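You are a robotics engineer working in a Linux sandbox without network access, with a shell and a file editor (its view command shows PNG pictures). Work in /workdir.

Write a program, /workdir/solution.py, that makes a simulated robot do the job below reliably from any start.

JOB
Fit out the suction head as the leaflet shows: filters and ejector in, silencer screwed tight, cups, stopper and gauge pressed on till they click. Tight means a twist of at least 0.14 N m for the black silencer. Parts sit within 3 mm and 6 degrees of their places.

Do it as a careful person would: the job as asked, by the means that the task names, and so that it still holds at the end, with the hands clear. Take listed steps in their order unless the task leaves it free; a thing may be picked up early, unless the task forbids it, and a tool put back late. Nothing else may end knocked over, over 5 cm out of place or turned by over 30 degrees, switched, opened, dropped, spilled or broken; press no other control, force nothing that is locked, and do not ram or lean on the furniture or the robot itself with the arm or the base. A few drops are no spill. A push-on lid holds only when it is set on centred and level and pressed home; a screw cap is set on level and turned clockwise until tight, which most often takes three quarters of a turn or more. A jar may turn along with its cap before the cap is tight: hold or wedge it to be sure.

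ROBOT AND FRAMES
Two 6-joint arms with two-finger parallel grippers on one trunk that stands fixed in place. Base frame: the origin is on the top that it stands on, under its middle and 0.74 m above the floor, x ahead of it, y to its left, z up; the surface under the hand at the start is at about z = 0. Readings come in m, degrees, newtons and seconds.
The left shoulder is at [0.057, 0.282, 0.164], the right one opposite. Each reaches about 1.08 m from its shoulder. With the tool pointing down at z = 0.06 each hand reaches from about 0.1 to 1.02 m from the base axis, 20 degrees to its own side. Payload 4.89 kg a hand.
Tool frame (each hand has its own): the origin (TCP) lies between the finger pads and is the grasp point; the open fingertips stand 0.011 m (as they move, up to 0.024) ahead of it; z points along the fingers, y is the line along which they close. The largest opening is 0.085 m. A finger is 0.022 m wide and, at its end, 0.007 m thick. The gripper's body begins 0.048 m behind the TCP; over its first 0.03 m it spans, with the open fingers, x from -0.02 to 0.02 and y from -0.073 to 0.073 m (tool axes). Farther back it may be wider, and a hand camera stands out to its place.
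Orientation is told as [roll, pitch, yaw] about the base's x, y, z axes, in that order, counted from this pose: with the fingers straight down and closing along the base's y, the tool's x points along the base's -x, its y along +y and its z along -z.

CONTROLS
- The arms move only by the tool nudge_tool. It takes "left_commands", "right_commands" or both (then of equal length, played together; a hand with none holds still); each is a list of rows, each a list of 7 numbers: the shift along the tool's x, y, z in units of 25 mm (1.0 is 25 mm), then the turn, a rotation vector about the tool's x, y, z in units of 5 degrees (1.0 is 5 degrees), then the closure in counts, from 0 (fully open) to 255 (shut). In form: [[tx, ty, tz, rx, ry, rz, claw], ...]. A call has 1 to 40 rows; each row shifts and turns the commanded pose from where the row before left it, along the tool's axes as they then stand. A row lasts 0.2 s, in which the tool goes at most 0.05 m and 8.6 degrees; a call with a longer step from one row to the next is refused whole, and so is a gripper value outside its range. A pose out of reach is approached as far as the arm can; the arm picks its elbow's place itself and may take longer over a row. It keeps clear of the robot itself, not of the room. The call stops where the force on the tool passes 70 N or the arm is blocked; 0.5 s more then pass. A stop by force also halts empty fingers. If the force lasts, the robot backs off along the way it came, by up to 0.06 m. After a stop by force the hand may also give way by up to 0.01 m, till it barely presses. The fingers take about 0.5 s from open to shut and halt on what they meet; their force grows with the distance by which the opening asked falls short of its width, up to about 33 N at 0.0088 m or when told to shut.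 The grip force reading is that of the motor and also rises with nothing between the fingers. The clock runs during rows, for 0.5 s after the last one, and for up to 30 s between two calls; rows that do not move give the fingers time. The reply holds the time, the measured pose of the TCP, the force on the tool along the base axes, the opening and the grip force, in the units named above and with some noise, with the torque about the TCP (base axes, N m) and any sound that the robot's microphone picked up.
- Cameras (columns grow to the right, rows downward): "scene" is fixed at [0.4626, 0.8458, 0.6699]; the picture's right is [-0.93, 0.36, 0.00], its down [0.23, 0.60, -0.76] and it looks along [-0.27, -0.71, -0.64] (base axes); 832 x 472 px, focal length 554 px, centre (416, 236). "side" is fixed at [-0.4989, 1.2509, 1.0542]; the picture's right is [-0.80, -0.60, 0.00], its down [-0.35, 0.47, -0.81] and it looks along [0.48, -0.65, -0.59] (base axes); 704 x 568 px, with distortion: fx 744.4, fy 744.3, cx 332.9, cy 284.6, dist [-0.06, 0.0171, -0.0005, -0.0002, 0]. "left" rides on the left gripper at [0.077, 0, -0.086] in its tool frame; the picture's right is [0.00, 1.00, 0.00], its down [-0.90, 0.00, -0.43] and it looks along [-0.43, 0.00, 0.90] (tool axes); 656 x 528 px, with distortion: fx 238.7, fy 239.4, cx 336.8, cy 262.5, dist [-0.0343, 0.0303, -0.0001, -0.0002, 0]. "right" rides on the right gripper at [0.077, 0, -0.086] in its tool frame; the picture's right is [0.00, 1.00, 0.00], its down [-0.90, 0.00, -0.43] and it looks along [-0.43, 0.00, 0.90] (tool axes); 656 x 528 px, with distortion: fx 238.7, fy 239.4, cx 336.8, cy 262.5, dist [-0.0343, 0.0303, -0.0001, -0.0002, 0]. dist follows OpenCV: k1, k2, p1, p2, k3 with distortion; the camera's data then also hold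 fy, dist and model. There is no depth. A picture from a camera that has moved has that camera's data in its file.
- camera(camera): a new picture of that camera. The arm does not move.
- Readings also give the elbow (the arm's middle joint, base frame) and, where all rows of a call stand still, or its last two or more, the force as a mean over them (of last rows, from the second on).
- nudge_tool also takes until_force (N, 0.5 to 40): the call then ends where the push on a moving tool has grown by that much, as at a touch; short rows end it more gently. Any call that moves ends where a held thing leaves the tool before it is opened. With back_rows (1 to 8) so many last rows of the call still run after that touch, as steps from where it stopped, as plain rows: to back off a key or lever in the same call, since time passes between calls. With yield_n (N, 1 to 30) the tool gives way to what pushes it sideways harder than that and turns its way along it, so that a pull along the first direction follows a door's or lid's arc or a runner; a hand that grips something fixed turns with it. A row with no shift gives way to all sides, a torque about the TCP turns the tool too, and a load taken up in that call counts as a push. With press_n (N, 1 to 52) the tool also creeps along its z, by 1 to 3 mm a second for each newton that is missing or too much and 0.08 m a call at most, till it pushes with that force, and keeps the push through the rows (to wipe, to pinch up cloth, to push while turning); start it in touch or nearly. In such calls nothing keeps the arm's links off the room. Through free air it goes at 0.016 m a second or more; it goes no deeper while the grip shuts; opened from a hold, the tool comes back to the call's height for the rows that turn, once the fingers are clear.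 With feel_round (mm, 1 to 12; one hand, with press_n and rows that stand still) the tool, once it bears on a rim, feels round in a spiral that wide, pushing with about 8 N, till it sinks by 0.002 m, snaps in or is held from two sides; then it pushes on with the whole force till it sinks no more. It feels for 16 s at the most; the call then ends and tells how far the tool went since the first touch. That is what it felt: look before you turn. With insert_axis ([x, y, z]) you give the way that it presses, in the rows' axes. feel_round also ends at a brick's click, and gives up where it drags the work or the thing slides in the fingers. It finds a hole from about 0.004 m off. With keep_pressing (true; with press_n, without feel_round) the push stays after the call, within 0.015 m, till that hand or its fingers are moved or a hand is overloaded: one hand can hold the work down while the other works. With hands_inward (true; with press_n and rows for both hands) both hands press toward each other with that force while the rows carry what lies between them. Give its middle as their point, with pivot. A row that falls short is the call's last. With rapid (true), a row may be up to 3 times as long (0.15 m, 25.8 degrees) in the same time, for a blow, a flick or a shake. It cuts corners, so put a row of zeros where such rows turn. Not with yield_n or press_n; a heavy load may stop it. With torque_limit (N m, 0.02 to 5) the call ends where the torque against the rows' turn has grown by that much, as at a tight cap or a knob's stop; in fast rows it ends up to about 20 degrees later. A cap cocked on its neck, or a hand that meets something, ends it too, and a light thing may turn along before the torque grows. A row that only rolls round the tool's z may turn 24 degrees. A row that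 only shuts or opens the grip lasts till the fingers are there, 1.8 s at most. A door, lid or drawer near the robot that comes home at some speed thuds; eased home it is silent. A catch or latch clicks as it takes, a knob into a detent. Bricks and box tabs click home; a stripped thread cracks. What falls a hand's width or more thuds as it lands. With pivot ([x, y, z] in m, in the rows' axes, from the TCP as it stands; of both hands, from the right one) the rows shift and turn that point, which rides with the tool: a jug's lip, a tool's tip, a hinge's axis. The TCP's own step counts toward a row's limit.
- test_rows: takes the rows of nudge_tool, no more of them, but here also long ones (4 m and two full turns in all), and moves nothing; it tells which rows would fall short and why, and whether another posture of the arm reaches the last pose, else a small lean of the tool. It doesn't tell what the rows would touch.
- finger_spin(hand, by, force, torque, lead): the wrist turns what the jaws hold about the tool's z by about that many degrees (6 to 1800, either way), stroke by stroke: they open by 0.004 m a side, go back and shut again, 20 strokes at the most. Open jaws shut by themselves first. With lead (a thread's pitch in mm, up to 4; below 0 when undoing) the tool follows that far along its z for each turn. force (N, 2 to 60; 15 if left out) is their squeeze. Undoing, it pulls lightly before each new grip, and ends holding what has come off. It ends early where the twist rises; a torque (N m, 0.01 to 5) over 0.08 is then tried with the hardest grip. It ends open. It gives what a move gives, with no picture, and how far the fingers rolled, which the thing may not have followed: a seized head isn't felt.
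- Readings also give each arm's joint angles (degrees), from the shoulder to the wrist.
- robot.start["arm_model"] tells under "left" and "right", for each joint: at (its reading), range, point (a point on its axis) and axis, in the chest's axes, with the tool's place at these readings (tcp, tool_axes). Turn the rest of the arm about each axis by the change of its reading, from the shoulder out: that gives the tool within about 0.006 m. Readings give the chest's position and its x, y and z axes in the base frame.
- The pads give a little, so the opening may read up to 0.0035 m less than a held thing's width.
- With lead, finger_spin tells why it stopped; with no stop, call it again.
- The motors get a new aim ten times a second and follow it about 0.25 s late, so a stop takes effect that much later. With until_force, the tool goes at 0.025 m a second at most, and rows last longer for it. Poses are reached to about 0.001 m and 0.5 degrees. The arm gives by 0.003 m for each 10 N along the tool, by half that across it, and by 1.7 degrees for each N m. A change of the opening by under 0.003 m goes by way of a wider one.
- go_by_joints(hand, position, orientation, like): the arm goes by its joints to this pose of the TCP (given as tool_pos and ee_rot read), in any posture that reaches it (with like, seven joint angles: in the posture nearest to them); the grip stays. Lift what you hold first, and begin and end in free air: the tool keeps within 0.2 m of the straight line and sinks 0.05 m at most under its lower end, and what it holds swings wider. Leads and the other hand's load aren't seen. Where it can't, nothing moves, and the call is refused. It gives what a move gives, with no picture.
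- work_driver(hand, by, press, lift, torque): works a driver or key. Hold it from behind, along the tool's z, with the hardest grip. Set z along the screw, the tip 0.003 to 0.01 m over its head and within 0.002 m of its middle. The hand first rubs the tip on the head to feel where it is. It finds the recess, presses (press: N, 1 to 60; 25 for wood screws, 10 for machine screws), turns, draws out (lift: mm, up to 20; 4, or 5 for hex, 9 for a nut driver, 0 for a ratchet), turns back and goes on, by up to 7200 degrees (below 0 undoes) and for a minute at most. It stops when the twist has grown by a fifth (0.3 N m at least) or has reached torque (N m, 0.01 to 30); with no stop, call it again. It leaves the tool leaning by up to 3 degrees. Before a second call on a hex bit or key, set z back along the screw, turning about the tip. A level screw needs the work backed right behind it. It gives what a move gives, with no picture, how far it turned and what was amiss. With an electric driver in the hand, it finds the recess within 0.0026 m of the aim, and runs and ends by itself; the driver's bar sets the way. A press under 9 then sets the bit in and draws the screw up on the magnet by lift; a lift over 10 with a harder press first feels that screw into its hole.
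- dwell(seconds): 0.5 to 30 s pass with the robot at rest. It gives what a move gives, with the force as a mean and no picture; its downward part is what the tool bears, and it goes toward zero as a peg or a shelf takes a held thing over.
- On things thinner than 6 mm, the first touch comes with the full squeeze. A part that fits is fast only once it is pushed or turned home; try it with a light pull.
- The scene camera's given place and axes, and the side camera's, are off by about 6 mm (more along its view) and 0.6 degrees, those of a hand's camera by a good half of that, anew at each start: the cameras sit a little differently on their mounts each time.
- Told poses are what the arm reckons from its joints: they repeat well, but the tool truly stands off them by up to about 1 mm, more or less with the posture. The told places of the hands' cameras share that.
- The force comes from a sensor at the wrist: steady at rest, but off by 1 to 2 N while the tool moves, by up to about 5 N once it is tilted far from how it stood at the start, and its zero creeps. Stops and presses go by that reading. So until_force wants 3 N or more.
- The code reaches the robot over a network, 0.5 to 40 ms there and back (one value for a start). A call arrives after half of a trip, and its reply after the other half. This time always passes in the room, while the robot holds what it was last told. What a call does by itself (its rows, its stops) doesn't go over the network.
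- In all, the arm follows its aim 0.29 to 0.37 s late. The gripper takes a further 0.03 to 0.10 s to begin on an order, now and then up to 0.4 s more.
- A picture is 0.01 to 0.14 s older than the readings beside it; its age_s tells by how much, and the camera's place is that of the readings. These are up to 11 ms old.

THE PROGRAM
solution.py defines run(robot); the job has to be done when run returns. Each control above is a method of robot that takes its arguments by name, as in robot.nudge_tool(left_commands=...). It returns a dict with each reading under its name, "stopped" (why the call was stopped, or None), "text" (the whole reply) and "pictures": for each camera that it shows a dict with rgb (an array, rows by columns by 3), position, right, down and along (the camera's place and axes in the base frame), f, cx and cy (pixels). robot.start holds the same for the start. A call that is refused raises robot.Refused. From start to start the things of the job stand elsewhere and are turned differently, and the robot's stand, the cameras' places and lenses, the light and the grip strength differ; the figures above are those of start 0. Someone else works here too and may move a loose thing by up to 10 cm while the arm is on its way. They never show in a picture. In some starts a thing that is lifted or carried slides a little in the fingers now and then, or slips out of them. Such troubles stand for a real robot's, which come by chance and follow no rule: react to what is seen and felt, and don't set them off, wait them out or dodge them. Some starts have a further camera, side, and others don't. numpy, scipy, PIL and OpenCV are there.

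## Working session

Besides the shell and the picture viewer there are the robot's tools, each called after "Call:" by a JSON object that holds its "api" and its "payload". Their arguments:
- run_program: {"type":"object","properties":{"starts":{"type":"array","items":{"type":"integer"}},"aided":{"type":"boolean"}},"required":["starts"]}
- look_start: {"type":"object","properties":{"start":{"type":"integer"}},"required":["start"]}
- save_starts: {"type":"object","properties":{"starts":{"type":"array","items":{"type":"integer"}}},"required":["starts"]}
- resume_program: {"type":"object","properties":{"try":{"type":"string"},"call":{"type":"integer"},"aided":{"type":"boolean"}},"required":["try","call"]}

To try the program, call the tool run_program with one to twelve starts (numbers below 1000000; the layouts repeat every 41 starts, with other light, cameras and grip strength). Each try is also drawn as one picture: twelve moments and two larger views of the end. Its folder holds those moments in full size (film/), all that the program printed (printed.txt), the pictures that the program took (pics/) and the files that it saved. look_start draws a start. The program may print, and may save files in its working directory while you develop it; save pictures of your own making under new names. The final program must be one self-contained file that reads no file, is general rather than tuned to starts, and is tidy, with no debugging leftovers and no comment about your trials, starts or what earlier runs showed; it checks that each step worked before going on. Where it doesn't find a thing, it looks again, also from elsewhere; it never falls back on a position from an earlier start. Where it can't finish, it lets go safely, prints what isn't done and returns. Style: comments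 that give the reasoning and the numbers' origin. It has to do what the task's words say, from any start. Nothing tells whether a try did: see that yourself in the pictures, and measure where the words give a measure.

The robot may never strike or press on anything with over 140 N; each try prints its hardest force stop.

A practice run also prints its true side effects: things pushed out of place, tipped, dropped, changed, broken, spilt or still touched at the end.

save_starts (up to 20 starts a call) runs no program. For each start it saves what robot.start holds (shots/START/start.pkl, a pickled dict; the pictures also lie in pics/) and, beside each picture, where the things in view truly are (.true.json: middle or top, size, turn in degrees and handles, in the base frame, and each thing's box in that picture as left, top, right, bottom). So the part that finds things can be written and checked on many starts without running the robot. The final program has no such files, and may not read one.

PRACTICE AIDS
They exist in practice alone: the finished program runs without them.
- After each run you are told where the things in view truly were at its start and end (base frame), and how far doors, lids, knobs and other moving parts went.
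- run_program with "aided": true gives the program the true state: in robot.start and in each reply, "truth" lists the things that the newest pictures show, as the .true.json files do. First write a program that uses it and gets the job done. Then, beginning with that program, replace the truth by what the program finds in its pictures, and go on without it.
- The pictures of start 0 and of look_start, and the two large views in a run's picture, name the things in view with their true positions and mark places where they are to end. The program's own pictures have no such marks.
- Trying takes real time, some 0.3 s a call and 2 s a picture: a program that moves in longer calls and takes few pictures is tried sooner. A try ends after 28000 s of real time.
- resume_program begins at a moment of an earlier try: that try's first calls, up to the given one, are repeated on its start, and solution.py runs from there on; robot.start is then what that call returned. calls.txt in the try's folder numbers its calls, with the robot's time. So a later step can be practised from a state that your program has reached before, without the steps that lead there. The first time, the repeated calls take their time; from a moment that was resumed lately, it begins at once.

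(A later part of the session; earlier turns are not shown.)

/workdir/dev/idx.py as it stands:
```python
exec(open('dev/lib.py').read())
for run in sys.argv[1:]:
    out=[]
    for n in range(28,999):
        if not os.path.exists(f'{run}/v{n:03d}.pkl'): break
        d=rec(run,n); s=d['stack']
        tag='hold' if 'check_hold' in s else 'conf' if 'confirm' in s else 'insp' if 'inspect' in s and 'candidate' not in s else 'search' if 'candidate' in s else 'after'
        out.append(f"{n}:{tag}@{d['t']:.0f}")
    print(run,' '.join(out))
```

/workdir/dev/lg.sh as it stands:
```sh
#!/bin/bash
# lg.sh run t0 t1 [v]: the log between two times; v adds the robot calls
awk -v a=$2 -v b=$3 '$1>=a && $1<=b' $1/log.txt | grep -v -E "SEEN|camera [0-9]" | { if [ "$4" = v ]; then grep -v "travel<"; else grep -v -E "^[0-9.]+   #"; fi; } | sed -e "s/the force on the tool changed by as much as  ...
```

Call:
{"api": "run_program", "payload": {"starts": [0,3,6,9,11,15], "aided": true}}

```text
start 0: the program ran to its end; ended at 1350 s after 767 calls; force stops 0; side effects: none; picture: runs/012_start0/film.png
truly, at the start (base frame, m): white filter middle [0.377, -0.366, 0.012], turned 44.0 degrees; white filter middle [0.241, -0.263, 0.012], turned 6.0 degrees; white filter middle [0.589, -0.212, 0.012], turned 54.0 degrees; white filter middle [0.359, 0.003, 0.012], turned -89.0 degrees; white filter middle [0.39, 0.03, 0.012], turned -41.0 degrees; white filter middle [0.151, -0.127, 0.012], turned 39.0 degrees; green ejector cartridge middle [0.239, -0.215, 0.018], turned 24.0 degrees; large suction cup middle [0.15, 0.109, 0.017], turned -3.0 degrees; small suction cup middle [0.354, 0.317, 0.023], turned 43.0 degrees; large suction cup middle [0.29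, 0.47, 0.016], turned 61.0 degrees; large suction cup middle [0.166, 0.194, 0.017], turned -17.0 degrees; small suction cup middle [0.457, 0.255, 0.012], turned -124.0 degrees; large suction cup middle [0.499, 0.387, 0.017], turned -168.0 degrees; black silencer middle [0.449, -0.03, 0.019], turned 85.0 degrees; red stopper middle [0.139, -0.032, 0.013], turned 143.0 degrees; vacuum gauge middle [0.449, -0.216, 0.023], turned -67.0 degrees
truly, at the end (base frame, m): white filter middle [0.257, 0.163, 0.051], turned 103.0 degrees; white filter middle [0.258, 0.105, 0.051], turned 64.0 degrees; white filter middle [0.313, 0.046, 0.051], turned -59.0 degrees; white filter middle [0.257, 0.045, 0.051], turned -41.0 degrees; white filter middle [0.314, 0.105, 0.051], turned 40.0 degrees; green ejector cartridge middle [0.239, -0.215, 0.018], turned 24.0 degrees; large suction cup middle [0.313, 0.046, 0.058], turned -4.0 degrees; small suction cup middle [0.257, 0.105, 0.058], turned -2.0 degrees; large suction cup middle [0.257, 0.046, 0.058], turned -117.0 degrees; large suction cup middle [0.257, 0.164, 0.058], turned -91.0 degrees; small suction cup middle [0.313, 0.105, 0.058], turned 31.0 degrees; large suction cup middle [0.313, 0.164, 0.059], turned 146.0 degrees; black silencer middle [0.449, -0.03, 0.019], turned 85.0 degrees; red stopper middle [0.139, -0.032, 0.013], turned 143.0 degrees; vacuum gauge middle [0.449, -0.216, 0.023], turned -67.0 degrees; cup board middle [0.372, 0.366, 0.007], turned -91.0 degrees
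371 Setback: the left arm was stopped on its way.
659 Setback: the large cup is not fast.
1344 Giving up: no further large cup is to be found.
1350 Not done: 1 x large cup, 1 x ejector, 1 x silencer, 1 x stopper, 1 x gauge.

start 3: the simulator could not run this start; take another

start 6: the program ran to its end; ended at 982 s after 521 calls; force stops 0; side effects: none; picture: runs/012_start6/film.png
truly, at the start (base frame, m): white filter middle [0.061, -0.078, 0.012], turned 29.0 degrees; white filter middle [0.271, 0.149, 0.012], turned 177.0 degrees; white filter middle [0.37, -0.33, 0.012], turned 100.0 degrees; white filter middle [0.379, 0.143, 0.012], turned 45.0 degrees; white filter middle [0.229, -0.285, 0.018], turned 57.0 degrees; white filter middle [0.249, -0.04, 0.012], turned 8.0 degrees; green ejector cartridge middle [0.055, -0.136, 0.018], turned -97.0 degrees; large suction cup middle [0.332, 0.141, 0.017], turned -180.0 degrees; small suction cup middle [0.182, 0.561, 0.017], turned 26.0 degrees; large suction cup middle [0.139, 0.305, 0.017], turned 142.0 degrees; large suction cup middle [0.277, 0.091, 0.017], turned 77.0 degrees; small suction cup middle [0.39, 0.399, 0.017], turned -143.0 degrees; large suction cup middle [0.348, 0.241, 0.017], turned -13.0 degrees; black silencer middle [0.261, -0.343, 0.019], turned -158.0 degrees; red stopper middle [0.331, 0.097, 0.013], turned 40.0 degrees; vacuum gauge middle [0.361, -0.03, 0.017], turned 168.0 degrees
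truly, at the end (base frame, m): white filter middle [0.213, 0.214, 0.051], turned 89.0 degrees; white filter middle [0.158, 0.096, 0.051], turned 162.0 degrees; white filter middle [0.157, 0.155, 0.051], turned -127.0 degrees; white filter middle [0.157, 0.213, 0.051], turned 60.0 degrees; white filter middle [0.213, 0.095, 0.051], turned 132.0 degrees; white filter middle [0.214, 0.155, 0.051], turned 82.0 degrees; green ejector cartridge middle [0.211, 0.038, 0.054], turned -100.0 degrees; large suction cup middle [0.213, 0.096, 0.058], turned -180.0 degrees; small suction cup middle [0.213, 0.155, 0.058], turned 145.0 degrees; large suction cup middle [0.213, 0.214, 0.058], turned -173.0 degrees; large suction cup middle [0.157, 0.096, 0.058], turned 61.0 degrees; small suction cup middle [0.157, 0.155, 0.058], turned 157.0 degrees; large suction cup middle [0.157, 0.214, 0.058], turned 3.0 degrees; black silencer middle [0.211, 0.038, 0.06], turned 112.0 degrees; red stopper middle [0.157, 0.038, 0.051], turned 12.0 degrees; vacuum gauge middle [0.185, -0.018, 0.055], turned 153.0 degrees
594 Setback: the left arm was stopped on its way.
631 Setback: the left arm was stopped on its way.
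982 Done: all parts are fitted.

start 9: the program did not end by itself; ended at 97 s after 96 calls; force stops 0; side effects: none; picture: runs/012_start9/film.png
truly, at the start (base frame, m): white filter middle [0.407, -0.364, 0.018], turned 69.0 degrees; white filter middle [0.176, -0.307, 0.012], turned -178.0 degrees; white filter middle [0.228, -0.431, 0.012], turned 65.0 degrees; white filter middle [0.31, -0.025, 0.012], turned 78.0 degrees; white filter middle [0.341, 0.025, 0.012], turned 96.0 degrees; white filter middle [0.399, -0.166, 0.018], turned -72.0 degrees; green ejector cartridge middle [0.091, -0.21, 0.018], turned 130.0 degrees; large suction cup middle [0.165, 0.2, 0.017], turned -129.0 degrees; small suction cup middle [0.312, 0.192, 0.012], turned -5.0 degrees; large suction cup middle [0.448, 0.312, 0.016], turned -94.0 degrees; large suction cup middle [0.344, 0.144, 0.017], turned 142.0 degrees; small suction cup middle [0.178, 0.267, 0.017], turned -41.0 degrees; large suction cup middle [0.419, 0.055, 0.017], turned -70.0 degrees; black silencer middle [0.216, -0.274, 0.014], turned -94.0 degrees; red stopper middle [0.426, -0.003, 0.013], turned -39.0 degrees; vacuum gauge middle [0.346, -0.434, 0.017], turned 97.0 degrees
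truly, at the end (base frame, m): white filter middle [0.407, -0.364, 0.018], turned 69.0 degrees; white filter middle [0.228, -0.431, 0.012], turned 65.0 degrees; white filter middle [0.31, -0.025, 0.012], turned 78.0 degrees; white filter middle [0.341, 0.025, 0.012], turned 96.0 degrees; white filter middle [0.399, -0.166, 0.018], turned -72.0 degrees; green ejector cartridge middle [0.091, -0.21, 0.018], turned 130.0 degrees; large suction cup middle [0.165, 0.2, 0.017], turned -129.0 degrees; small suction cup middle [0.312, 0.192, 0.012], turned -5.0 degrees; large suction cup middle [0.448, 0.312, 0.016], turned -94.0 degrees; large suction cup middle [0.344, 0.144, 0.017], turned 142.0 degrees; small suction cup middle [0.178, 0.267, 0.017], turned -41.0 degrees; large suction cup middle [0.419, 0.055, 0.017], turned -70.0 degrees; black silencer middle [0.216, -0.274, 0.014], turned -94.0 degrees; red stopper middle [0.426, -0.003, 0.013], turned -39.0 degrees; vacuum gauge middle [0.346, -0.434, 0.017], turned 97.0 degrees; filter board middle [0.327, -0.272, 0.011], turned -86.0 degrees

start 11: the simulator could not run this start; take another

start 15: the simulator could not run this start; take another
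```

```bash
cd /workdir; ls -d runs/012*; cat runs/012_start9/printed.txt | tail; tail -3 runs/012_start9/log.txt | cut -c1-200; ls -l --time-style=full-iso runs/012_start*/{solution.py,log.txt}; tail -qn1 runs/012_start{0,6}/log.txt; dmesg 2>/dev/null | tail -5; cat /sys/fs/cgroup/memory.events /sys/fs/cgroup/memory.peak 2>/dev/null; free -m; W=150 dev/lg.sh runs/012_start6 0 9999 | grep -v CAND
```

```text
runs/012_start0
runs/012_start11
runs/012_start15
runs/012_start3
runs/012_start6
runs/012_start9
94.5   #93 camera 26
96.5   #95 travel<go<pictures<calibrate r n6  (230.5,5.9,129.5) [0.1, 0.0, -89.9] F [0.5, 0.1, -0.2] gap85.1   
96.5   #96 camera 27
-rw-r--r-- 1 agent agent 54946 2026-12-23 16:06:59.045996081 +0000 runs/012_start0/log.txt
-rw-r--r-- 1 agent agent 98610 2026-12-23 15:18:30.515771102 +0000 runs/012_start0/solution.py
-rw-r--r-- 1 agent agent  4446 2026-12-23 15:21:08.353895545 +0000 runs/012_start11/log.txt
-rw-r--r-- 1 agent agent 98610 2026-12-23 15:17:49.806331579 +0000 runs/012_start11/solution.py
-rw-r--r-- 1 agent agent  4472 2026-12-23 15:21:08.353895545 +0000 runs/012_start15/log.txt
-rw-r--r-- 1 agent agent 98610 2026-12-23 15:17:51.423703772 +0000 runs/012_start15/solution.py
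-rw-r--r-- 1 agent agent  4437 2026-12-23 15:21:02.777895341 +0000 runs/012_start3/log.txt
-rw-r--r-- 1 agent agent 98610 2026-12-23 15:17:50.678629917 +0000 runs/012_start3/solution.py
-rw-r--r-- 1 agent agent 50352 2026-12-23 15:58:29.065977441 +0000 runs/012_start6/log.txt
-rw-r--r-- 1 agent agent 98610 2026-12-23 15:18:31.141229695 +0000 runs/012_start6/solution.py
-rw-r--r-- 1 agent agent  4468 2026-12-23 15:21:02.909895346 +0000 runs/012_start9/log.txt
-rw-r--r-- 1 agent agent 98610 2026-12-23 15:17:50.220727574 +0000 runs/012_start9/solution.py
1349.5 END cpu 393
981.7 END cpu 231
               total        used        free      shared  buff/cache   available
Mem:            3987         298        3774          13          75        3688
Swap:              0           0           0
96.9 CAL left (186.0,95.8,0.0) -0.15 (1.5,-1.1,0.0) [-0.1  -0.05  0.23]
96.9 CAL right (186.3,96.1,0.0) -0.11 (-6.3,1.0,-4.3) [ 0.03  0.13 -0.43]
108.5 INSP filter (271.5,149.3,12.2) T0 h0 f0.61 err(0.5,0.3,0.3) trueT0
108.5 PLAN left cost2.0 lean0 hold(0.0,0.0,28.0) play14 goal 3
123.5 HOLD filter kept f0.26 was err(0.3,-0.7,-0.0) trueT1 T0 seen err(-0.2,-1.2,-3.7) T27 gap11.9
138.5 SITS True 3 2 filter (158.2,95.9,51.8) T1 h-81 f0.71 vs seat (0.2,-0.0,0.6) seat err(-0.0,-0.1,0.3) trueT0
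151.5 INSP filter (230.6,-284.6,18.3) T0 h0 f0.45 err(1.6,0.4,0.3) trueT0
151.5 PLAN right cost3.7 lean15 hold(2.3,0.0,27.8) play14 goal 4
172.7 HOLD filter kept f0.39 was err(0.7,1.0,0.3) trueT0 T0 seen err(2.2,1.9,-7.2) T15 gap12.3
187.3 SITS True 4 2 filter (214.0,95.6,51.3) T1 h-84 f0.67 vs seat (-0.3,-0.4,0.0) seat err(1.3,1.0,0.3) trueT0
198.7 INSP filter (371.0,-329.4,12.2) T0 h0 f0.47 err(1.0,0.6,0.3) trueT0
198.7 PLAN right cost4.2 lean-15 hold(-2.3,0.0,27.8) play14 goal 5
218.6 HOLD filter kept f0.01 was err(-0.2,0.7,-0.8) trueT1 T0 seen err(0.3,1.0,-5.3) T26 gap12.3
247.3 SITS True 5 2 filter (157.5,155.1,51.5) T1 h-141 f0.60 vs seat (-0.9,-0.0,0.3) seat err(1.5,0.1,0.3) trueT0
253.6 INSP filter (250.5,-39.4,12.2) T0 h0 f0.51 err(1.5,0.6,0.3) trueT0
253.6 PLAN right cost3.0 lean0 hold(0.0,0.0,28.0) play14 goal 6
275.9 HOLD filter kept f0.00 was err(-0.1,0.6,0.2) trueT1 T0 seen err(-0.0,1.1,1.4) T17 gap12.3
289.8 SITS True 6 2 filter (214.5,154.8,50.9) T2 h120 f0.48 vs seat (0.1,-0.2,-0.4) seat err(0.5,0.0,0.3) trueT0
303.2 INSP filter (380.6,143.3,12.2) T0 h0 f0.50 err(1.6,0.3,0.3) trueT0
303.2 PLAN left cost2.1 lean0 hold(0.0,0.0,28.0) play14 goal 7
317.8 HOLD filter kept f0.28 was err(0.6,-0.2,0.3) trueT0 T0 seen err(1.4,-0.1,-0.2) T3 gap12.3
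331.4 SITS True 7 2 filter (157.9,213.5,51.3) T1 h-150 f0.71 vs seat (-0.3,-0.3,0.0) seat err(1.3,0.8,0.3) trueT0
343.4 INSP filter (62.0,-77.4,12.2) T0 h0 f0.50 err(1.0,0.6,0.3) trueT0
343.4 PLAN left cost4.3 lean0 hold(0.0,0.0,28.0) play14 goal 8
370.8 HOLD filter kept f0.29 was err(-0.5,0.3,-0.7) trueT1 T0 seen err(0.2,0.6,0.4) T3 gap11.9
386.9 SITS True 8 2 filter (213.9,214.4,51.7) T1 h-145 f0.65 vs seat (-0.4,0.7,0.4) seat err(1.3,-0.3,0.3) trueT0
394.2 INSP small cup (391.8,399.3,16.5) T0 h0 f0.84 err(1.8,0.3,-0.5) trueT0
394.2 PLAN left cost0.2 lean0 hold(0.0,0.0,23.0) play14 goal 5
408.2 HOLD small cup kept f0.89 was err(0.7,-0.6,-0.5) trueT0 T0 seen err(1.6,-0.9,-1.5) T2 gap26.2
420.5 SITS True 5 1 small cup (158.1,154.5,57.9) T1 h87 f0.91 vs seat (-0.1,-0.4,0.4) seat err(1.1,-0.1,-0.5) trueT0
427.1 INSP small cup (182.7,561.1,16.5) T0 h0 f0.71 err(0.7,0.1,-0.5) trueT0
427.1 PLAN left cost0.8 lean-15 hold(1.8,0.0,22.7) play14 goal 6
452.1 HOLD small cup kept f0.79 was err(-0.5,-0.4,-0.7) trueT1 T0 seen err(0.8,-0.1,0.3) T1 gap26.2
465.1 SITS True 6 1 small cup (213.9,154.5,58.3) T0 h-73 f0.84 vs seat (-0.2,-0.3,0.8) seat err(1.1,-0.2,-0.5) trueT0
470.7 INSP large cup (278.5,90.8,16.5) T0 h0 f0.75 err(1.5,-0.2,-0.5) trueT0
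470.7 PLAN left cost0.3 lean0 hold(0.0,0.0,22.3) play14 goal 3
492.5 HOLD large cup kept f0.94 was err(0.8,-1.2,-1.0) trueT1 T0 seen err(-0.1,0.1,1.0) T4 gap33.3
505.1 SITS True 3 1 large cup (157.2,96.2,59.5) T1 h-3 f0.96 vs seat (-0.8,0.3,2.0) seat err(1.0,-0.1,-0.5) trueT0
514.0 INSP large cup (333.6,141.1,16.5) T0 h0 f0.76 err(1.6,0.1,-0.5) trueT0
514.0 PLAN left cost0.3 lean0 hold(0.0,0.0,22.3) play14 goal 4
527.2 HOLD large cup kept f0.90 was err(0.3,-0.5,0.2) trueT0 T0 seen err(-0.4,0.9,1.7) T3 gap34.3
536.9 SITS True 4 1 large cup (213.2,96.1,59.7) T1 h17 f0.93 vs seat (-0.8,0.4,2.2) seat err(1.0,-0.2,-0.5) trueT0
543.5 INSP large cup (349.5,240.9,16.5) T0 h0 f0.82 err(1.5,-0.1,-0.5) trueT0
543.5 PLAN left cost0.2 lean0 hold(0.0,0.0,22.3) play14 goal 7
556.7 HOLD large cup kept f0.88 was err(1.6,-0.9,-0.5) trueT1 T0 seen err(0.1,-0.5,1.1) T4 gap33.9
566.4 SITS True 7 1 large cup (157.2,213.4,59.3) T1 h7 f0.92 vs seat (-1.1,-0.4,1.8) seat err(1.3,-0.2,-0.5) trueT0
577.6 INSP large cup (139.8,305.0,16.5) T0 h0 f0.74 err(0.8,0.0,-0.5) trueT0
577.6 PLAN left cost6.9 lean60 hold(-6.1,0.0,22.3) play14 goal 8
577.6   TEST left hand would fall short: row 14, 15 (row 14: the arm would meet the robot's body; short by 0.003 m and 4.0 degrees; another posture of
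577.6   TEST left hand would fall short: row 15, 16 (row 15: the arm would meet the robot's body; short by 0.006 m and 7.0 degrees; another posture of
594.1 PRINT Setback: the left arm was stopped on its way.
594.1   TEST left hand would fall short: row 2, 3, 4, 5, 6, 7, 8, 9 (row 2: the arm would meet the robot's body; short by 0.004 m and 2.0 degrees; ano
606.3 INSP large cup (139.8,304.9,16.5) T0 h0 f0.74 err(0.8,-0.1,-0.5) trueT0
606.3 PLAN left cost6.9 lean60 hold(-6.1,0.0,14.8) play14 goal 8
606.3   TEST left hand would fall short: row 13, 14, 15 (row 13: the arm would meet the robot's body; short by 0.006 m and 7.0 degrees; another postur
606.3   TEST left hand would fall short: row 12, 13, 14, 15 (row 12: the arm would meet the robot's body; short by 0.005 m and 6.0 degrees; another po
606.3   TEST left hand would fall short: row 22, 23, 24 (row 22: the arm would meet the robot's body; short by 0.026 m and 0.0 degrees; another postur
631.0 PRINT Setback: the left arm was stopped on its way.
635.0 HOLD large cup kept f0.90 was err(0.6,0.6,0.0) trueT0 T0 seen err(1.4,0.8,1.9) T1 gap34.3
652.7 INSP large cup (319.9,218.8,16.5) T0 h0 f0.83 err(0.9,-0.2,-0.5) trueT0
652.7 PLAN left cost0.2 lean0 hold(0.0,0.0,22.3) play14 goal 8
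666.7 HOLD large cup TAKEN f0.91 was err(0.7,-0.2,0.0) trueT0 T0 seen err(-0.7,0.2,1.9) T3 gap33.9
678.6 SITS True 8 1 large cup (213.0,213.7,59.0) T1 h-17 f0.97 vs seat (-1.3,0.0,1.5) seat err(1.3,-0.3,-0.5) trueT0
689.4 INSP ejector (56.7,-135.8,18.0) T0 h0 f0.75 err(1.7,0.2,0.0) trueT0
689.4 PLAN right cost0.7 lean0 hold(0.0,0.0,27.0) play14 goal 2
702.6 HOLD ejector TAKEN f0.70 was err(-0.1,1.3,0.3) trueT1 T0 seen err(0.0,0.8,-6.7) T14 gap10.9
719.8 SITS True 2 2 ejector (212.1,37.4,53.7) T2 h68 f0.75 vs seat (-0.3,-0.5,-0.3) seat err(1.3,-0.1,0.0) trueT0
728.1 INSP silencer (261.7,-342.6,19.0) T0 h0 f0.54 err(0.7,0.4,0.0) trueT0
728.1 PLAN right cost0.8 lean-15 hold(0.8,0.0,23.8) play14 goal silencer (340.0,-340.0,19.0) T0 h0 f0.00
748.9 HOLD silencer kept f0.51 was err(-0.1,0.2,-0.2) trueT0 T0 seen err(0.6,0.8,1.2) T4 gap28.7
766.4 INSP silencer (342.5,-340.8,19.0) T0 h0 f0.27 err(1.5,0.2,0.0) trueT0
766.4 PLAN right cost1.2 lean0 hold(0.0,0.0,23.9) play14 goal 2
787.1 HOLD silencer kept f0.83 was err(-1.1,-1.1,0.1) trueT0 T0 seen err(1.6,0.9,-0.8) T3 gap28.7
888.8 SITS True 2 1 silencer (212.3,37.7,60.5) T0 h110 f0.73 vs seat (-0.0,-0.2,0.5) seat err(1.3,-0.1,0.0) trueT0
901.7 INSP stopper (332.5,96.5,13.0) T0 h0 f0.85 err(1.5,-0.5,0.0) trueT0
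901.7 PLAN left cost1.6 lean0 hold(0.0,0.0,25.5) play14 goal 1
917.0 HOLD stopper kept f0.97 was err(0.2,-1.3,-0.9) trueT1 T0 seen err(1.3,-2.2,-2.2) T2 gap16.1
926.3 SITS True 1 1 stopper (157.4,38.3,52.5) T1 h-12 f0.97 vs seat (-0.5,0.5,1.5) seat err(0.9,-0.2,0.0) trueT0
933.1 INSP gauge (362.5,-30.6,16.5) T0 h0 f0.51 err(1.5,-0.6,-0.5) trueT0
933.1 PLAN left cost0.6 lean0 hold(0.0,0.0,23.2) play14 goal 0
952.9 HOLD gauge kept f0.48 was err(0.4,-1.0,0.2) trueT2 T0 seen err(1.2,-1.0,1.0) T2 gap39.9
963.1 SITS True 0 1 gauge (185.9,-18.4,56.4) T2 h122 f0.55 vs seat (0.2,-0.4,1.4) seat err(0.8,-0.1,0.0) trueT0
971.0 SITS True 2 2 silencer (212.3,37.6,60.0) T1 h28 f0.73 vs seat (0.4,-0.1,-0.0) seat err(0.9,-0.3,0.0) trueT0
971.0 SITS True 1 2 stopper (157.7,37.7,51.4) T2 h-5 f0.78 vs seat (-0.2,-0.1,0.4) seat err(0.9,-0.2,0.0) trueT0
971.0 SITS True 0 2 gauge (186.2,-18.7,55.7) T2 h125 f0.45 vs seat (0.4,-0.6,0.7) seat err(0.8,-0.1,0.0) trueT0
977.4 SITS True 5 2 small cup (158.5,154.7,58.2) T0 h155 f0.83 vs seat (0.3,-0.2,0.7) seat err(1.1,-0.1,-0.5) trueT0
977.4 SITS True 6 2 small cup (214.4,154.5,57.7) T0 h106 f0.87 vs seat (0.3,-0.2,0.2) seat err(1.1,-0.2,-0.5) trueT0
977.4 SITS True 3 2 large cup (158.3,96.2,58.5) T1 h-89 f0.72 vs seat (0.3,0.3,1.0) seat err(1.0,-0.1,-0.5) trueT0
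977.4 SITS True 4 2 large cup (213.8,95.9,58.2) T1 h-28 f0.75 vs seat (-0.2,0.1,0.7) seat err(1.0,-0.2,-0.5) trueT0
977.4 SITS True 7 2 large cup (158.1,213.3,58.3) T2 h37 f0.75 vs seat (-0.2,-0.5,0.8) seat err(1.3,-0.2,-0.5) trueT0
977.4 SITS True 8 2 large cup (213.9,213.4,58.2) T1 h5 f0.83 vs seat (-0.4,-0.3,0.7) seat err(1.3,-0.3,-0.5) trueT0
981.7 PRINT Done: all parts are fitted.
981.7 END cpu 231
```

```bash
cd /workdir && W=190 dev/lg.sh runs/012_start0 0 760 | grep -v -E "CAND|CAL" | awk '$1>330 || /INSP|SITS False|TAKEN/' | cut -c1-150; echo; W=230 dev/lg.sh runs/012_start0 640 660 v; echo; W=200 dev/lg.sh runs/012_start0 355 372 v
```

```text
102.0 INSP filter (389.5,29.7,12.2) T0 h0 f0.48 err(-0.5,-0.3,0.3) trueT0
140.1 INSP filter (358.6,2.2,12.2) T0 h0 f0.48 err(-0.4,-0.8,0.3) trueT0
185.2 INSP filter (240.9,-263.8,12.2) T0 h0 f0.36 err(-0.1,-0.8,0.3) trueT0
222.9 INSP filter (151.3,-128.0,12.2) T0 h0 f0.46 err(0.3,-1.0,0.3) trueT0
259.9 INSP filter (376.5,-366.5,12.2) T0 h0 f0.35 err(-0.5,-0.5,0.3) trueT0
300.5 INSP filter (588.3,-212.9,12.2) T0 h0 f0.28 err(-0.7,-0.9,0.3) trueT0
334.7 SITS True 8 2 filter (313.5,162.6,51.8) T1 h163 f0.44 vs seat (0.3,-0.5,0.6) seat err(-0.9,-0.8,0.2) trueT0
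348.6 INSP small cup (456.8,254.6,12.3) T86 h-37 f0.75 err(-0.2,-0.4,0.3) trueT86
348.6 PLAN left cost5.0 lean-60 hold(6.1,0.0,24.5) play14 goal 6
370.9 PRINT Setback: the left arm was stopped on its way.
394.4 INSP small cup (354.4,316.9,22.5) T0 h0 f0.80 err(0.4,-0.1,-0.5) trueT0
394.4 PLAN left cost0.3 lean0 hold(0.0,0.0,23.0) play14 goal 5
408.0 HOLD small cup kept f0.89 was err(-0.1,-0.7,-0.8) trueT0 T0 seen err(0.1,-0.8,-0.1) T0 gap25.5
419.4 SITS True 5 1 small cup (257.0,104.6,58.0) T0 h72 f0.95 vs seat (0.1,-0.6,0.5) seat err(-0.1,0.1,-0.5) trueT0
425.8 INSP small cup (479.3,215.4,12.3) T86 h75 f0.80 err(-0.7,-0.6,0.3) trueT86
425.8 PLAN left cost8.0 lean60 hold(-2.1,0.0,24.5) play14 goal 6
446.8 HOLD small cup kept f0.29 was err(0.1,-0.7,-0.1) trueT2 T0 seen err(-1.6,-1.7,-5.4) T5 gap26.4
457.5 SITS True 6 1 small cup (313.1,104.6,57.7) T1 h6 f0.75 vs seat (0.2,-0.3,0.2) seat err(-0.1,-0.1,-0.5) trueT0
464.7 INSP large cup (290.0,470.0,15.8) T84 h151 f0.79 err(-0.0,-0.0,-0.2) trueT85
464.7 PLAN left cost1.1 lean105 hold(-6.8,0.0,18.5) play14 goal large cup (480.0,480.0,17.4) T90 h0 f0.00
500.9 HOLD large cup kept f0.77 was err(-0.8,-0.5,-0.2) trueT91 T90 seen err(-0.7,-0.3,1.2) T92 gap34.5
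520.2 INSP large cup (478.5,479.3,15.8) T84 h-1 f0.65 err(-0.5,-0.7,-0.2) trueT85
520.2 PLAN left cost3.7 lean-45 hold(4.9,0.0,22.2) play14 goal 3
536.9 HOLD large cup kept f0.87 was err(1.5,-0.9,-0.6) trueT2 T0 seen err(-1.1,-0.4,0.0) T1 gap33.9
550.7 SITS True 3 1 large cup (255.3,46.1,58.2) T0 h143 f0.77 vs seat (-1.4,0.0,0.7) seat err(-0.3,0.1,-0.5) trueT0
557.4 INSP large cup (149.7,109.4,16.5) T0 h0 f0.72 err(-0.3,0.4,-0.5) trueT0
557.4 PLAN left cost0.3 lean0 hold(0.0,0.0,22.3) play14 goal 4
572.7 HOLD large cup TAKEN f0.92 was err(0.2,-0.7,-0.7) trueT1 T0 seen err(-1.5,0.9,2.3) T3 gap34.5
581.8 SITS False 4 1 large cup (311.6,46.6,60.3) T2 h-20 f0.91 vs seat (-1.1,0.6,2.8) seat err(-0.3,-0.1,-0.5) trueT0
586.4 SITS True 4 2 large cup (312.7,45.8,58.6) T1 h-20 f0.81 vs seat (0.0,-0.2,1.1) seat err(-0.3,-0.1,-0.5) trueT0
594.0 INSP large cup (165.4,194.0,16.5) T0 h0 f0.84 err(-0.6,-0.0,-0.5) trueT0
594.0 PLAN left cost0.7 lean-15 hold(1.8,0.0,22.1) play14 goal 7
614.0 HOLD large cup TAKEN f0.96 was err(-0.6,0.2,-1.5) trueT1 T0 seen err(-1.7,0.4,0.8) T4 gap33.9
625.4 SITS True 7 1 large cup (256.0,164.2,59.2) T0 h138 f0.90 vs seat (-1.1,0.2,1.7) seat err(0.1,0.0,-0.5) trueT0
631.9 INSP large cup (498.8,386.6,16.5) T0 h0 f0.77 err(-0.2,-0.4,-0.5) trueT0
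631.9 PLAN left cost0.3 lean0 hold(0.0,0.0,22.3) play14 goal 8
645.4 HOLD large cup TAKEN f0.92 was err(-0.5,0.6,-0.3) trueT1 T1 seen err(-2.3,1.1,2.4) T4 gap33.9
659.1 PRINT Setback: the large cup is not fast.

642.2   #397 slide<do_steps l n8  (498.2,386.5,138.9) [-0.1, 0.1, 15.1] F [-0.3, 0.2, -0.9] gap33.9   
645.4 HOLD large cup TAKEN f0.92 was err(-0.5,0.6,-0.3) trueT1 T1 seen err(-2.3,1.1,2.4) T4 gap33.9
647.6   #401 slide<insert l n4  (315.8,162.2,107.0) [-0.5, 3.5, -30.0] F [0.0, 0.0, -0.1] gap33.9   
650.4   #402 feel<insert<do_steps l n18 {'until_force': 4} (315.9,162.3,89.4) [0.0, 3.6, -30.4] F [-0.2, 0.4, 0.1] gap33.9 row11 TOUCH
654.0   #403 insert<do_steps l n5 {'press_n': 12, 'feel_round': 4} (316.2,162.4,80.3) [0.0, 3.8, -30.5] F [-0.9, 0.7, 1.4] gap33.9 row5 it sank and bears again, or is held from two sides; the commanded pose is now th {'the left to
656.0   #404 feel<fasten<insert l n13 {'until_force': 15} (316.2,162.5,80.2) [0.0, 3.8, -30.5] F [-0.7, 0.7, 1.4] gap33.9 row7 TOUCH
657.3   #405 set_fingers<let_go<fasten<insert l n1  (316.2,162.4,80.1) [0.0, 3.8, -30.5] F [-0.2, 0.4, -0.1] gap40.3   
659.1   #406 slide<let_go<fasten<insert l n5  (316.0,162.5,136.0) [0.0, 3.8, -30.5] F [-0.2, 0.3, 0.0] gap40.3   
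659.1 PRINT Setback: the large cup is not fast.

363.2   #251 feel<grip<do_steps l n12 {'until_force': 5} (469.9,244.8,32.0) [0.0, 26.1, -37.3] F [-0.6, 0.2, -0.3] gap41.2   
364.4   #252 set_fingers<grip<do_steps l n1  (470.0,244.8,32.0) [-0.1, 26.5, -37.3] F [-0.5, -0.6, -0.4] gap26.4   
366.6   #253 slide<do_steps l n7  (469.0,246.0,131.0) [0.1, 26.2, -37.3] F [-0.4, 0.2, -0.2] gap26.4   
370.9 PRINT Setback: the left arm was stopped on its way.
```

```bash
cd /workdir && awk '$1>=247.4 && $1<=290' runs/012_start6/log.txt | cut -c1-150; W=260 dev/lg.sh runs/012_start6 577 595 v; W=330 dev/lg.sh runs/012_start6 787 889 v
```

```text
250.8   #171 travel<go<pictures<look_at r n7  (326.9,-40.0,85.8) [-0.1, 0.2, -0.3] F [-0.4, 0.4, -0.8] gap85.1   
250.8   #172 camera 41
253.6   #174 travel<go<pictures<look_at r n4  (251.7,-40.5,67.6) [-0.1, 0.2, 0.2] F [0.5, 0.4, -0.3] gap85.1   
253.6   #175 camera 42
253.6 INSP filter (250.5,-39.4,12.2) T0 h0 f0.51 err(1.5,0.6,0.3) trueT0
253.6 PLAN right cost3.0 lean0 hold(0.0,0.0,28.0) play14 goal 6
264.6   #177 travel<go<grip<fit_one r n3  (250.9,-39.2,90.4) [-0.1, -0.2, 0.1] F [-0.2, 0.0, -0.4] gap26.2   
268.6   #178 feel<grip<fit_one<do_steps r n12 {'until_force': 5} (250.8,-39.2,39.2) [0.2, -0.1, -0.2] F [-0.5, -0.1, 0.7] gap26.2   
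269.9   #179 set_fingers<grip<fit_one<do_steps r n1  (250.7,-39.2,39.2) [0.1, -0.1, -0.2] F [-0.6, -0.4, 0.7] gap12.3   
272.3   #180 slide<fit_one<do_steps r n8  (250.4,-39.3,140.4) [0.1, -0.1, -0.2] F [-0.3, 0.4, -0.4] gap12.3   
275.9   #182 travel<go<bring<insert r n12  (214.1,154.7,139.1) [0.4, -0.2, 75.4] F [-0.2, -0.1, -0.2] gap12.3   
275.9   #183 camera 43
275.9 HOLD filter kept f0.00 was err(-0.1,0.6,0.2) trueT1 T0 seen err(-0.0,1.1,1.4) T17 gap12.3
278.2   #184 slide<insert<fit_one r n5  (214.7,155.6,98.5) [-0.1, 0.0, 74.9] F [-0.4, 0.5, -0.3] gap12.3   
281.6   #185 feel<insert<fit_one<do_steps r n13 {'until_force': 4} (213.9,156.1,78.2) [0.1, 0.2, 74.9] F [-0.1, 0.2, 0.8] gap12.3 stopped in row 13 (r
283.5   #186 set_fingers<let_go<fasten<insert<fit_one r n1  (213.9,156.1,78.2) [0.1, 0.2, 74.9] F [-0.3, 0.0, 0.4] gap19.6   
285.6   #187 slide<let_go<fasten<insert r n6  (213.8,156.1,139.5) [0.1, 0.2, 74.9] F [-0.4, 0.7, -0.4] gap19.6   
287.5   #189 travel<go<pictures<look_at r n4  (215.8,156.1,106.5) [0.3, -0.1, 60.1] F [-0.5, 0.4, 0.6] gap85.1   
287.5   #190 camera 44
289.8   #192 travel<go<pictures<look_at r n4  (302.2,155.9,102.9) [-0.4, 0.1, 60.1] F [-0.6, 0.3, -0.5] gap85.1   
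289.8   #193 camera 45
289.8 SITS True 6 2 filter (214.5,154.8,50.9) T2 h120 f0.48 vs seat (0.1,-0.2,-0.4) seat err(0.5,0.0,0.3) trueT0
289.8 CAND filter (381.8,143.1,12.2) T0 h0 f0.31
577.6 INSP large cup (139.8,305.0,16.5) T0 h0 f0.74 err(0.8,0.0,-0.5) trueT0
577.6 PLAN left cost6.9 lean60 hold(-6.1,0.0,22.3) play14 goal 8
577.6   TEST left hand would fall short: row 14, 15 (row 14: the arm would meet the robot's body; short by 0.003 m and 4.0 degrees; another posture of the arm reaches the last pose)
577.6   TEST left hand would fall short: row 15, 16 (row 15: the arm would meet the robot's body; short by 0.006 m and 7.0 degrees; another posture of the arm reaches the last pose)
594.1 PRINT Setback: the left arm was stopped on its way.
594.1 CAND large cup (139.8,305.0,16.5) T0 h0 f0.74
594.1   TEST left hand would fall short: row 2, 3, 4, 5, 6, 7, 8, 9 (row 2: the arm would meet the robot's body; short by 0.004 m and 2.0 degrees; another posture of the arm reaches the last pose)
787.1 HOLD silencer kept f0.83 was err(-1.1,-1.1,0.1) trueT0 T0 seen err(1.6,0.9,-0.8) T3 gap28.7
789.8   #461 slide<insert r n4  (211.4,37.0,121.2) [-0.3, -0.2, 60.0] F [-1.2, 0.2, -0.2] gap28.7   
793.8   #462 feel<insert<do_steps r n22 {'until_force': 4} (211.3,37.0,94.9) [-0.2, -0.1, 60.0] F [-1.0, 0.6, -0.9] gap28.7 row16 TOUCH
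797.5   #463 insert<do_steps r n5 {'press_n': 12, 'feel_round': 4} (210.2,36.6,87.6) [0.1, 0.1, 60.1] F [-0.7, 1.0, 1.4] gap28.3 row5 it sank and bears again, or is held from two sides; the commanded pose is now t {'the right tool went since the first touch': [-0.0014, -0.0006, -0.0071]} 
848.9   #464 screw<fasten<insert<do_steps r n0 {'by': 720, 'force': 20, 'torque': 0.2, 'lead': 1.5} (210.8,37.7,84.0) [0.4, -0.3, 60.5] F [-0.7, 0.9, -0.7] gap42.0  {'fingers rolled': 720.0, 'strokes': 6} 
886.9   #465 screw<fasten<insert<do_steps r n0 {'by': 720, 'force': 20, 'torque': 0.2, 'lead': 1.5} (211.5,38.0,82.4) [0.9, 0.0, 65.3] F [-0.9, 0.4, -1.2] gap42.0 the twist at the wrist rose to the torque asked for {'fingers rolled': 341.0, 'strokes': 5} 
888.8   #466 slide<screw<fasten<insert r n5  (212.2,38.1,141.4) [0.8, 0.0, 65.3] F [-0.5, 0.0, -0.6] gap42.0   
888.8 SITS True 2 1 silencer (212.3,37.7,60.5) T0 h110 f0.73 vs seat (-0.0,-0.2,0.5) seat err(1.3,-0.1,0.0) trueT0
888.8 CAND stopper (332.4,96.3,13.0) T0 h0 f0.80
```

```bash
cd /workdir && awk '$1>=366.7 && $1<=372' runs/012_start0/log.txt | cut -c1-330; awk '$1>=659.1 && $1<=720' runs/012_start0/log.txt | grep -v -E "camera|travel" | cut -c1-200 | head; echo; awk '$1>=578 && $1<=597 || $1>=620 && $1<=632' runs/012_start6/log.txt | grep -v camera | cut -c1-420;  grep -h -o "'heard': [^}]*" runs/012_start[06]/log.txt | sort | uniq -c
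```

```text
370.9   #255 travel<go<bring<insert l n19  (329.5,111.2,122.1) [25.3, -48.3, 7.9] F [-0.6, -0.9, -0.9] gap0.0 stopped in row 17 (left hand): the held thing left the tool; the commanded pose is now the measured one  
370.9 PRINT Setback: the left arm was stopped on its way.
659.1   #406 slide<let_go<fasten<insert l n5  (316.0,162.5,136.0) [0.0, 3.8, -30.5] F [-0.2, 0.3, 0.0] gap40.3   
659.1 PRINT Setback: the large cup is not fast.
660.4   #407 feel<recover<do_steps l n2 {'until_force': 20} (315.8,162.9,139.8) [0.0, 3.8, -30.5] F [-0.1, 0.1, -0.4] gap40.3   
660.4 CAND large cup (313.1,163.8,57.5) T0 h0 f1.00
671.3 CAND large cup (326.1,32.3,50.5) T73 h132 f0.14
683.2 CAND large cup (238.6,154.2,51.0) T84 h24 f0.11

594.1   #356 travel<go<grip<fit_one l n26  (164.4,304.7,232.5) [0.1, 60.0, -0.1] F [-1.3, -0.3, -1.0] gap49.3 stopped in row 22 (left hand): the arm was blocked (arm near the robot's body); the commanded pose is now the   
594.1 PRINT Setback: the left arm was stopped on its way.
594.1 CAND large cup (139.8,305.0,16.5) T0 h0 f0.74
594.1   TEST left hand would fall short: row 2, 3, 4, 5, 6, 7, 8, 9 (row 2: the arm would meet the robot's body; short by 0.004 m and 2.0 degrees; another posture of the arm reaches the last pose)
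624.1   #368 travel<go<grip<fit_one l n22  (149.5,303.8,79.8) [0.4, 59.9, 0.3] F [-0.9, 0.0, -1.2] gap48.6   
627.4   #369 feel<grip<fit_one<do_steps l n12 {'until_force': 5} (150.0,305.6,28.4) [0.4, 59.9, 0.3] F [-1.4, -0.1, -0.8] gap48.6   
629.3   #370 set_fingers<grip<fit_one<do_steps l n1  (150.0,305.6,28.4) [0.4, 59.8, 0.4] F [-1.7, 0.0, -1.0] gap34.3   
631.0   #371 slide<fit_one<do_steps l n8  (149.5,305.6,92.6) [-0.5, 60.0, -0.4] F [-1.3, -0.6, -3.1] gap34.3  {'left hand out of reach, approached as far as the arm can': "row 4 (row 4: the arm would meet the robot's body; short by 0.003 m and 0.0 degrees)"} 
631.0 PRINT Setback: the left arm was stopped on its way.
     13 'heard': 'snap'
```

```bash
cd /workdir && export OMP_NUM_THREADS=1 && python dev/idx.py runs/012_start0 | cut -c1-1500 | tr ' ' '\n' | grep -E "hold|after" | tr '\n' ' '; python dev/idx.py runs/012_start6 | tr ' ' '\n' | grep -E "hold|after" | tr '\n' ' '; grep -A12 "^660.4 CAND" runs/012_start0/log.txt | grep camera
```

```text
30:hold@119 35:hold@162 40:hold@204 45:hold@239 50:hold@276 55:hold@321 64:hold@408 65:after@419 68:hold@447 69:after@458 72:hold@501 75:hold@537 76:after@551 79:hold@573 80:after@582 85:hold@614 86:after@625 89:hold@645 28:hold@124 33:hold@173 38:hold@219 43:hold@276 48:hold@318 53:hold@371 58:hold@408 59:after@420 62:hold@452 63:after@465 66:hold@492 67:after@505 70:hold@527 71:after@537 74:hold@557 75:after@566 80:hold@635 83:hold@667 84:after@679 87:hold@703 92:hold@749 95:hold@787 96:after@889 99:hold@917 100:after@926 103:hold@953 104:after@963 105:after@968 106:after@971 107:after@974 108:after@977 662.5   #410 camera 90
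664.7   #413 camera 91
667.5   #416 camera 92
671.3   #419 camera 93
680.7   #422 camera 94
```

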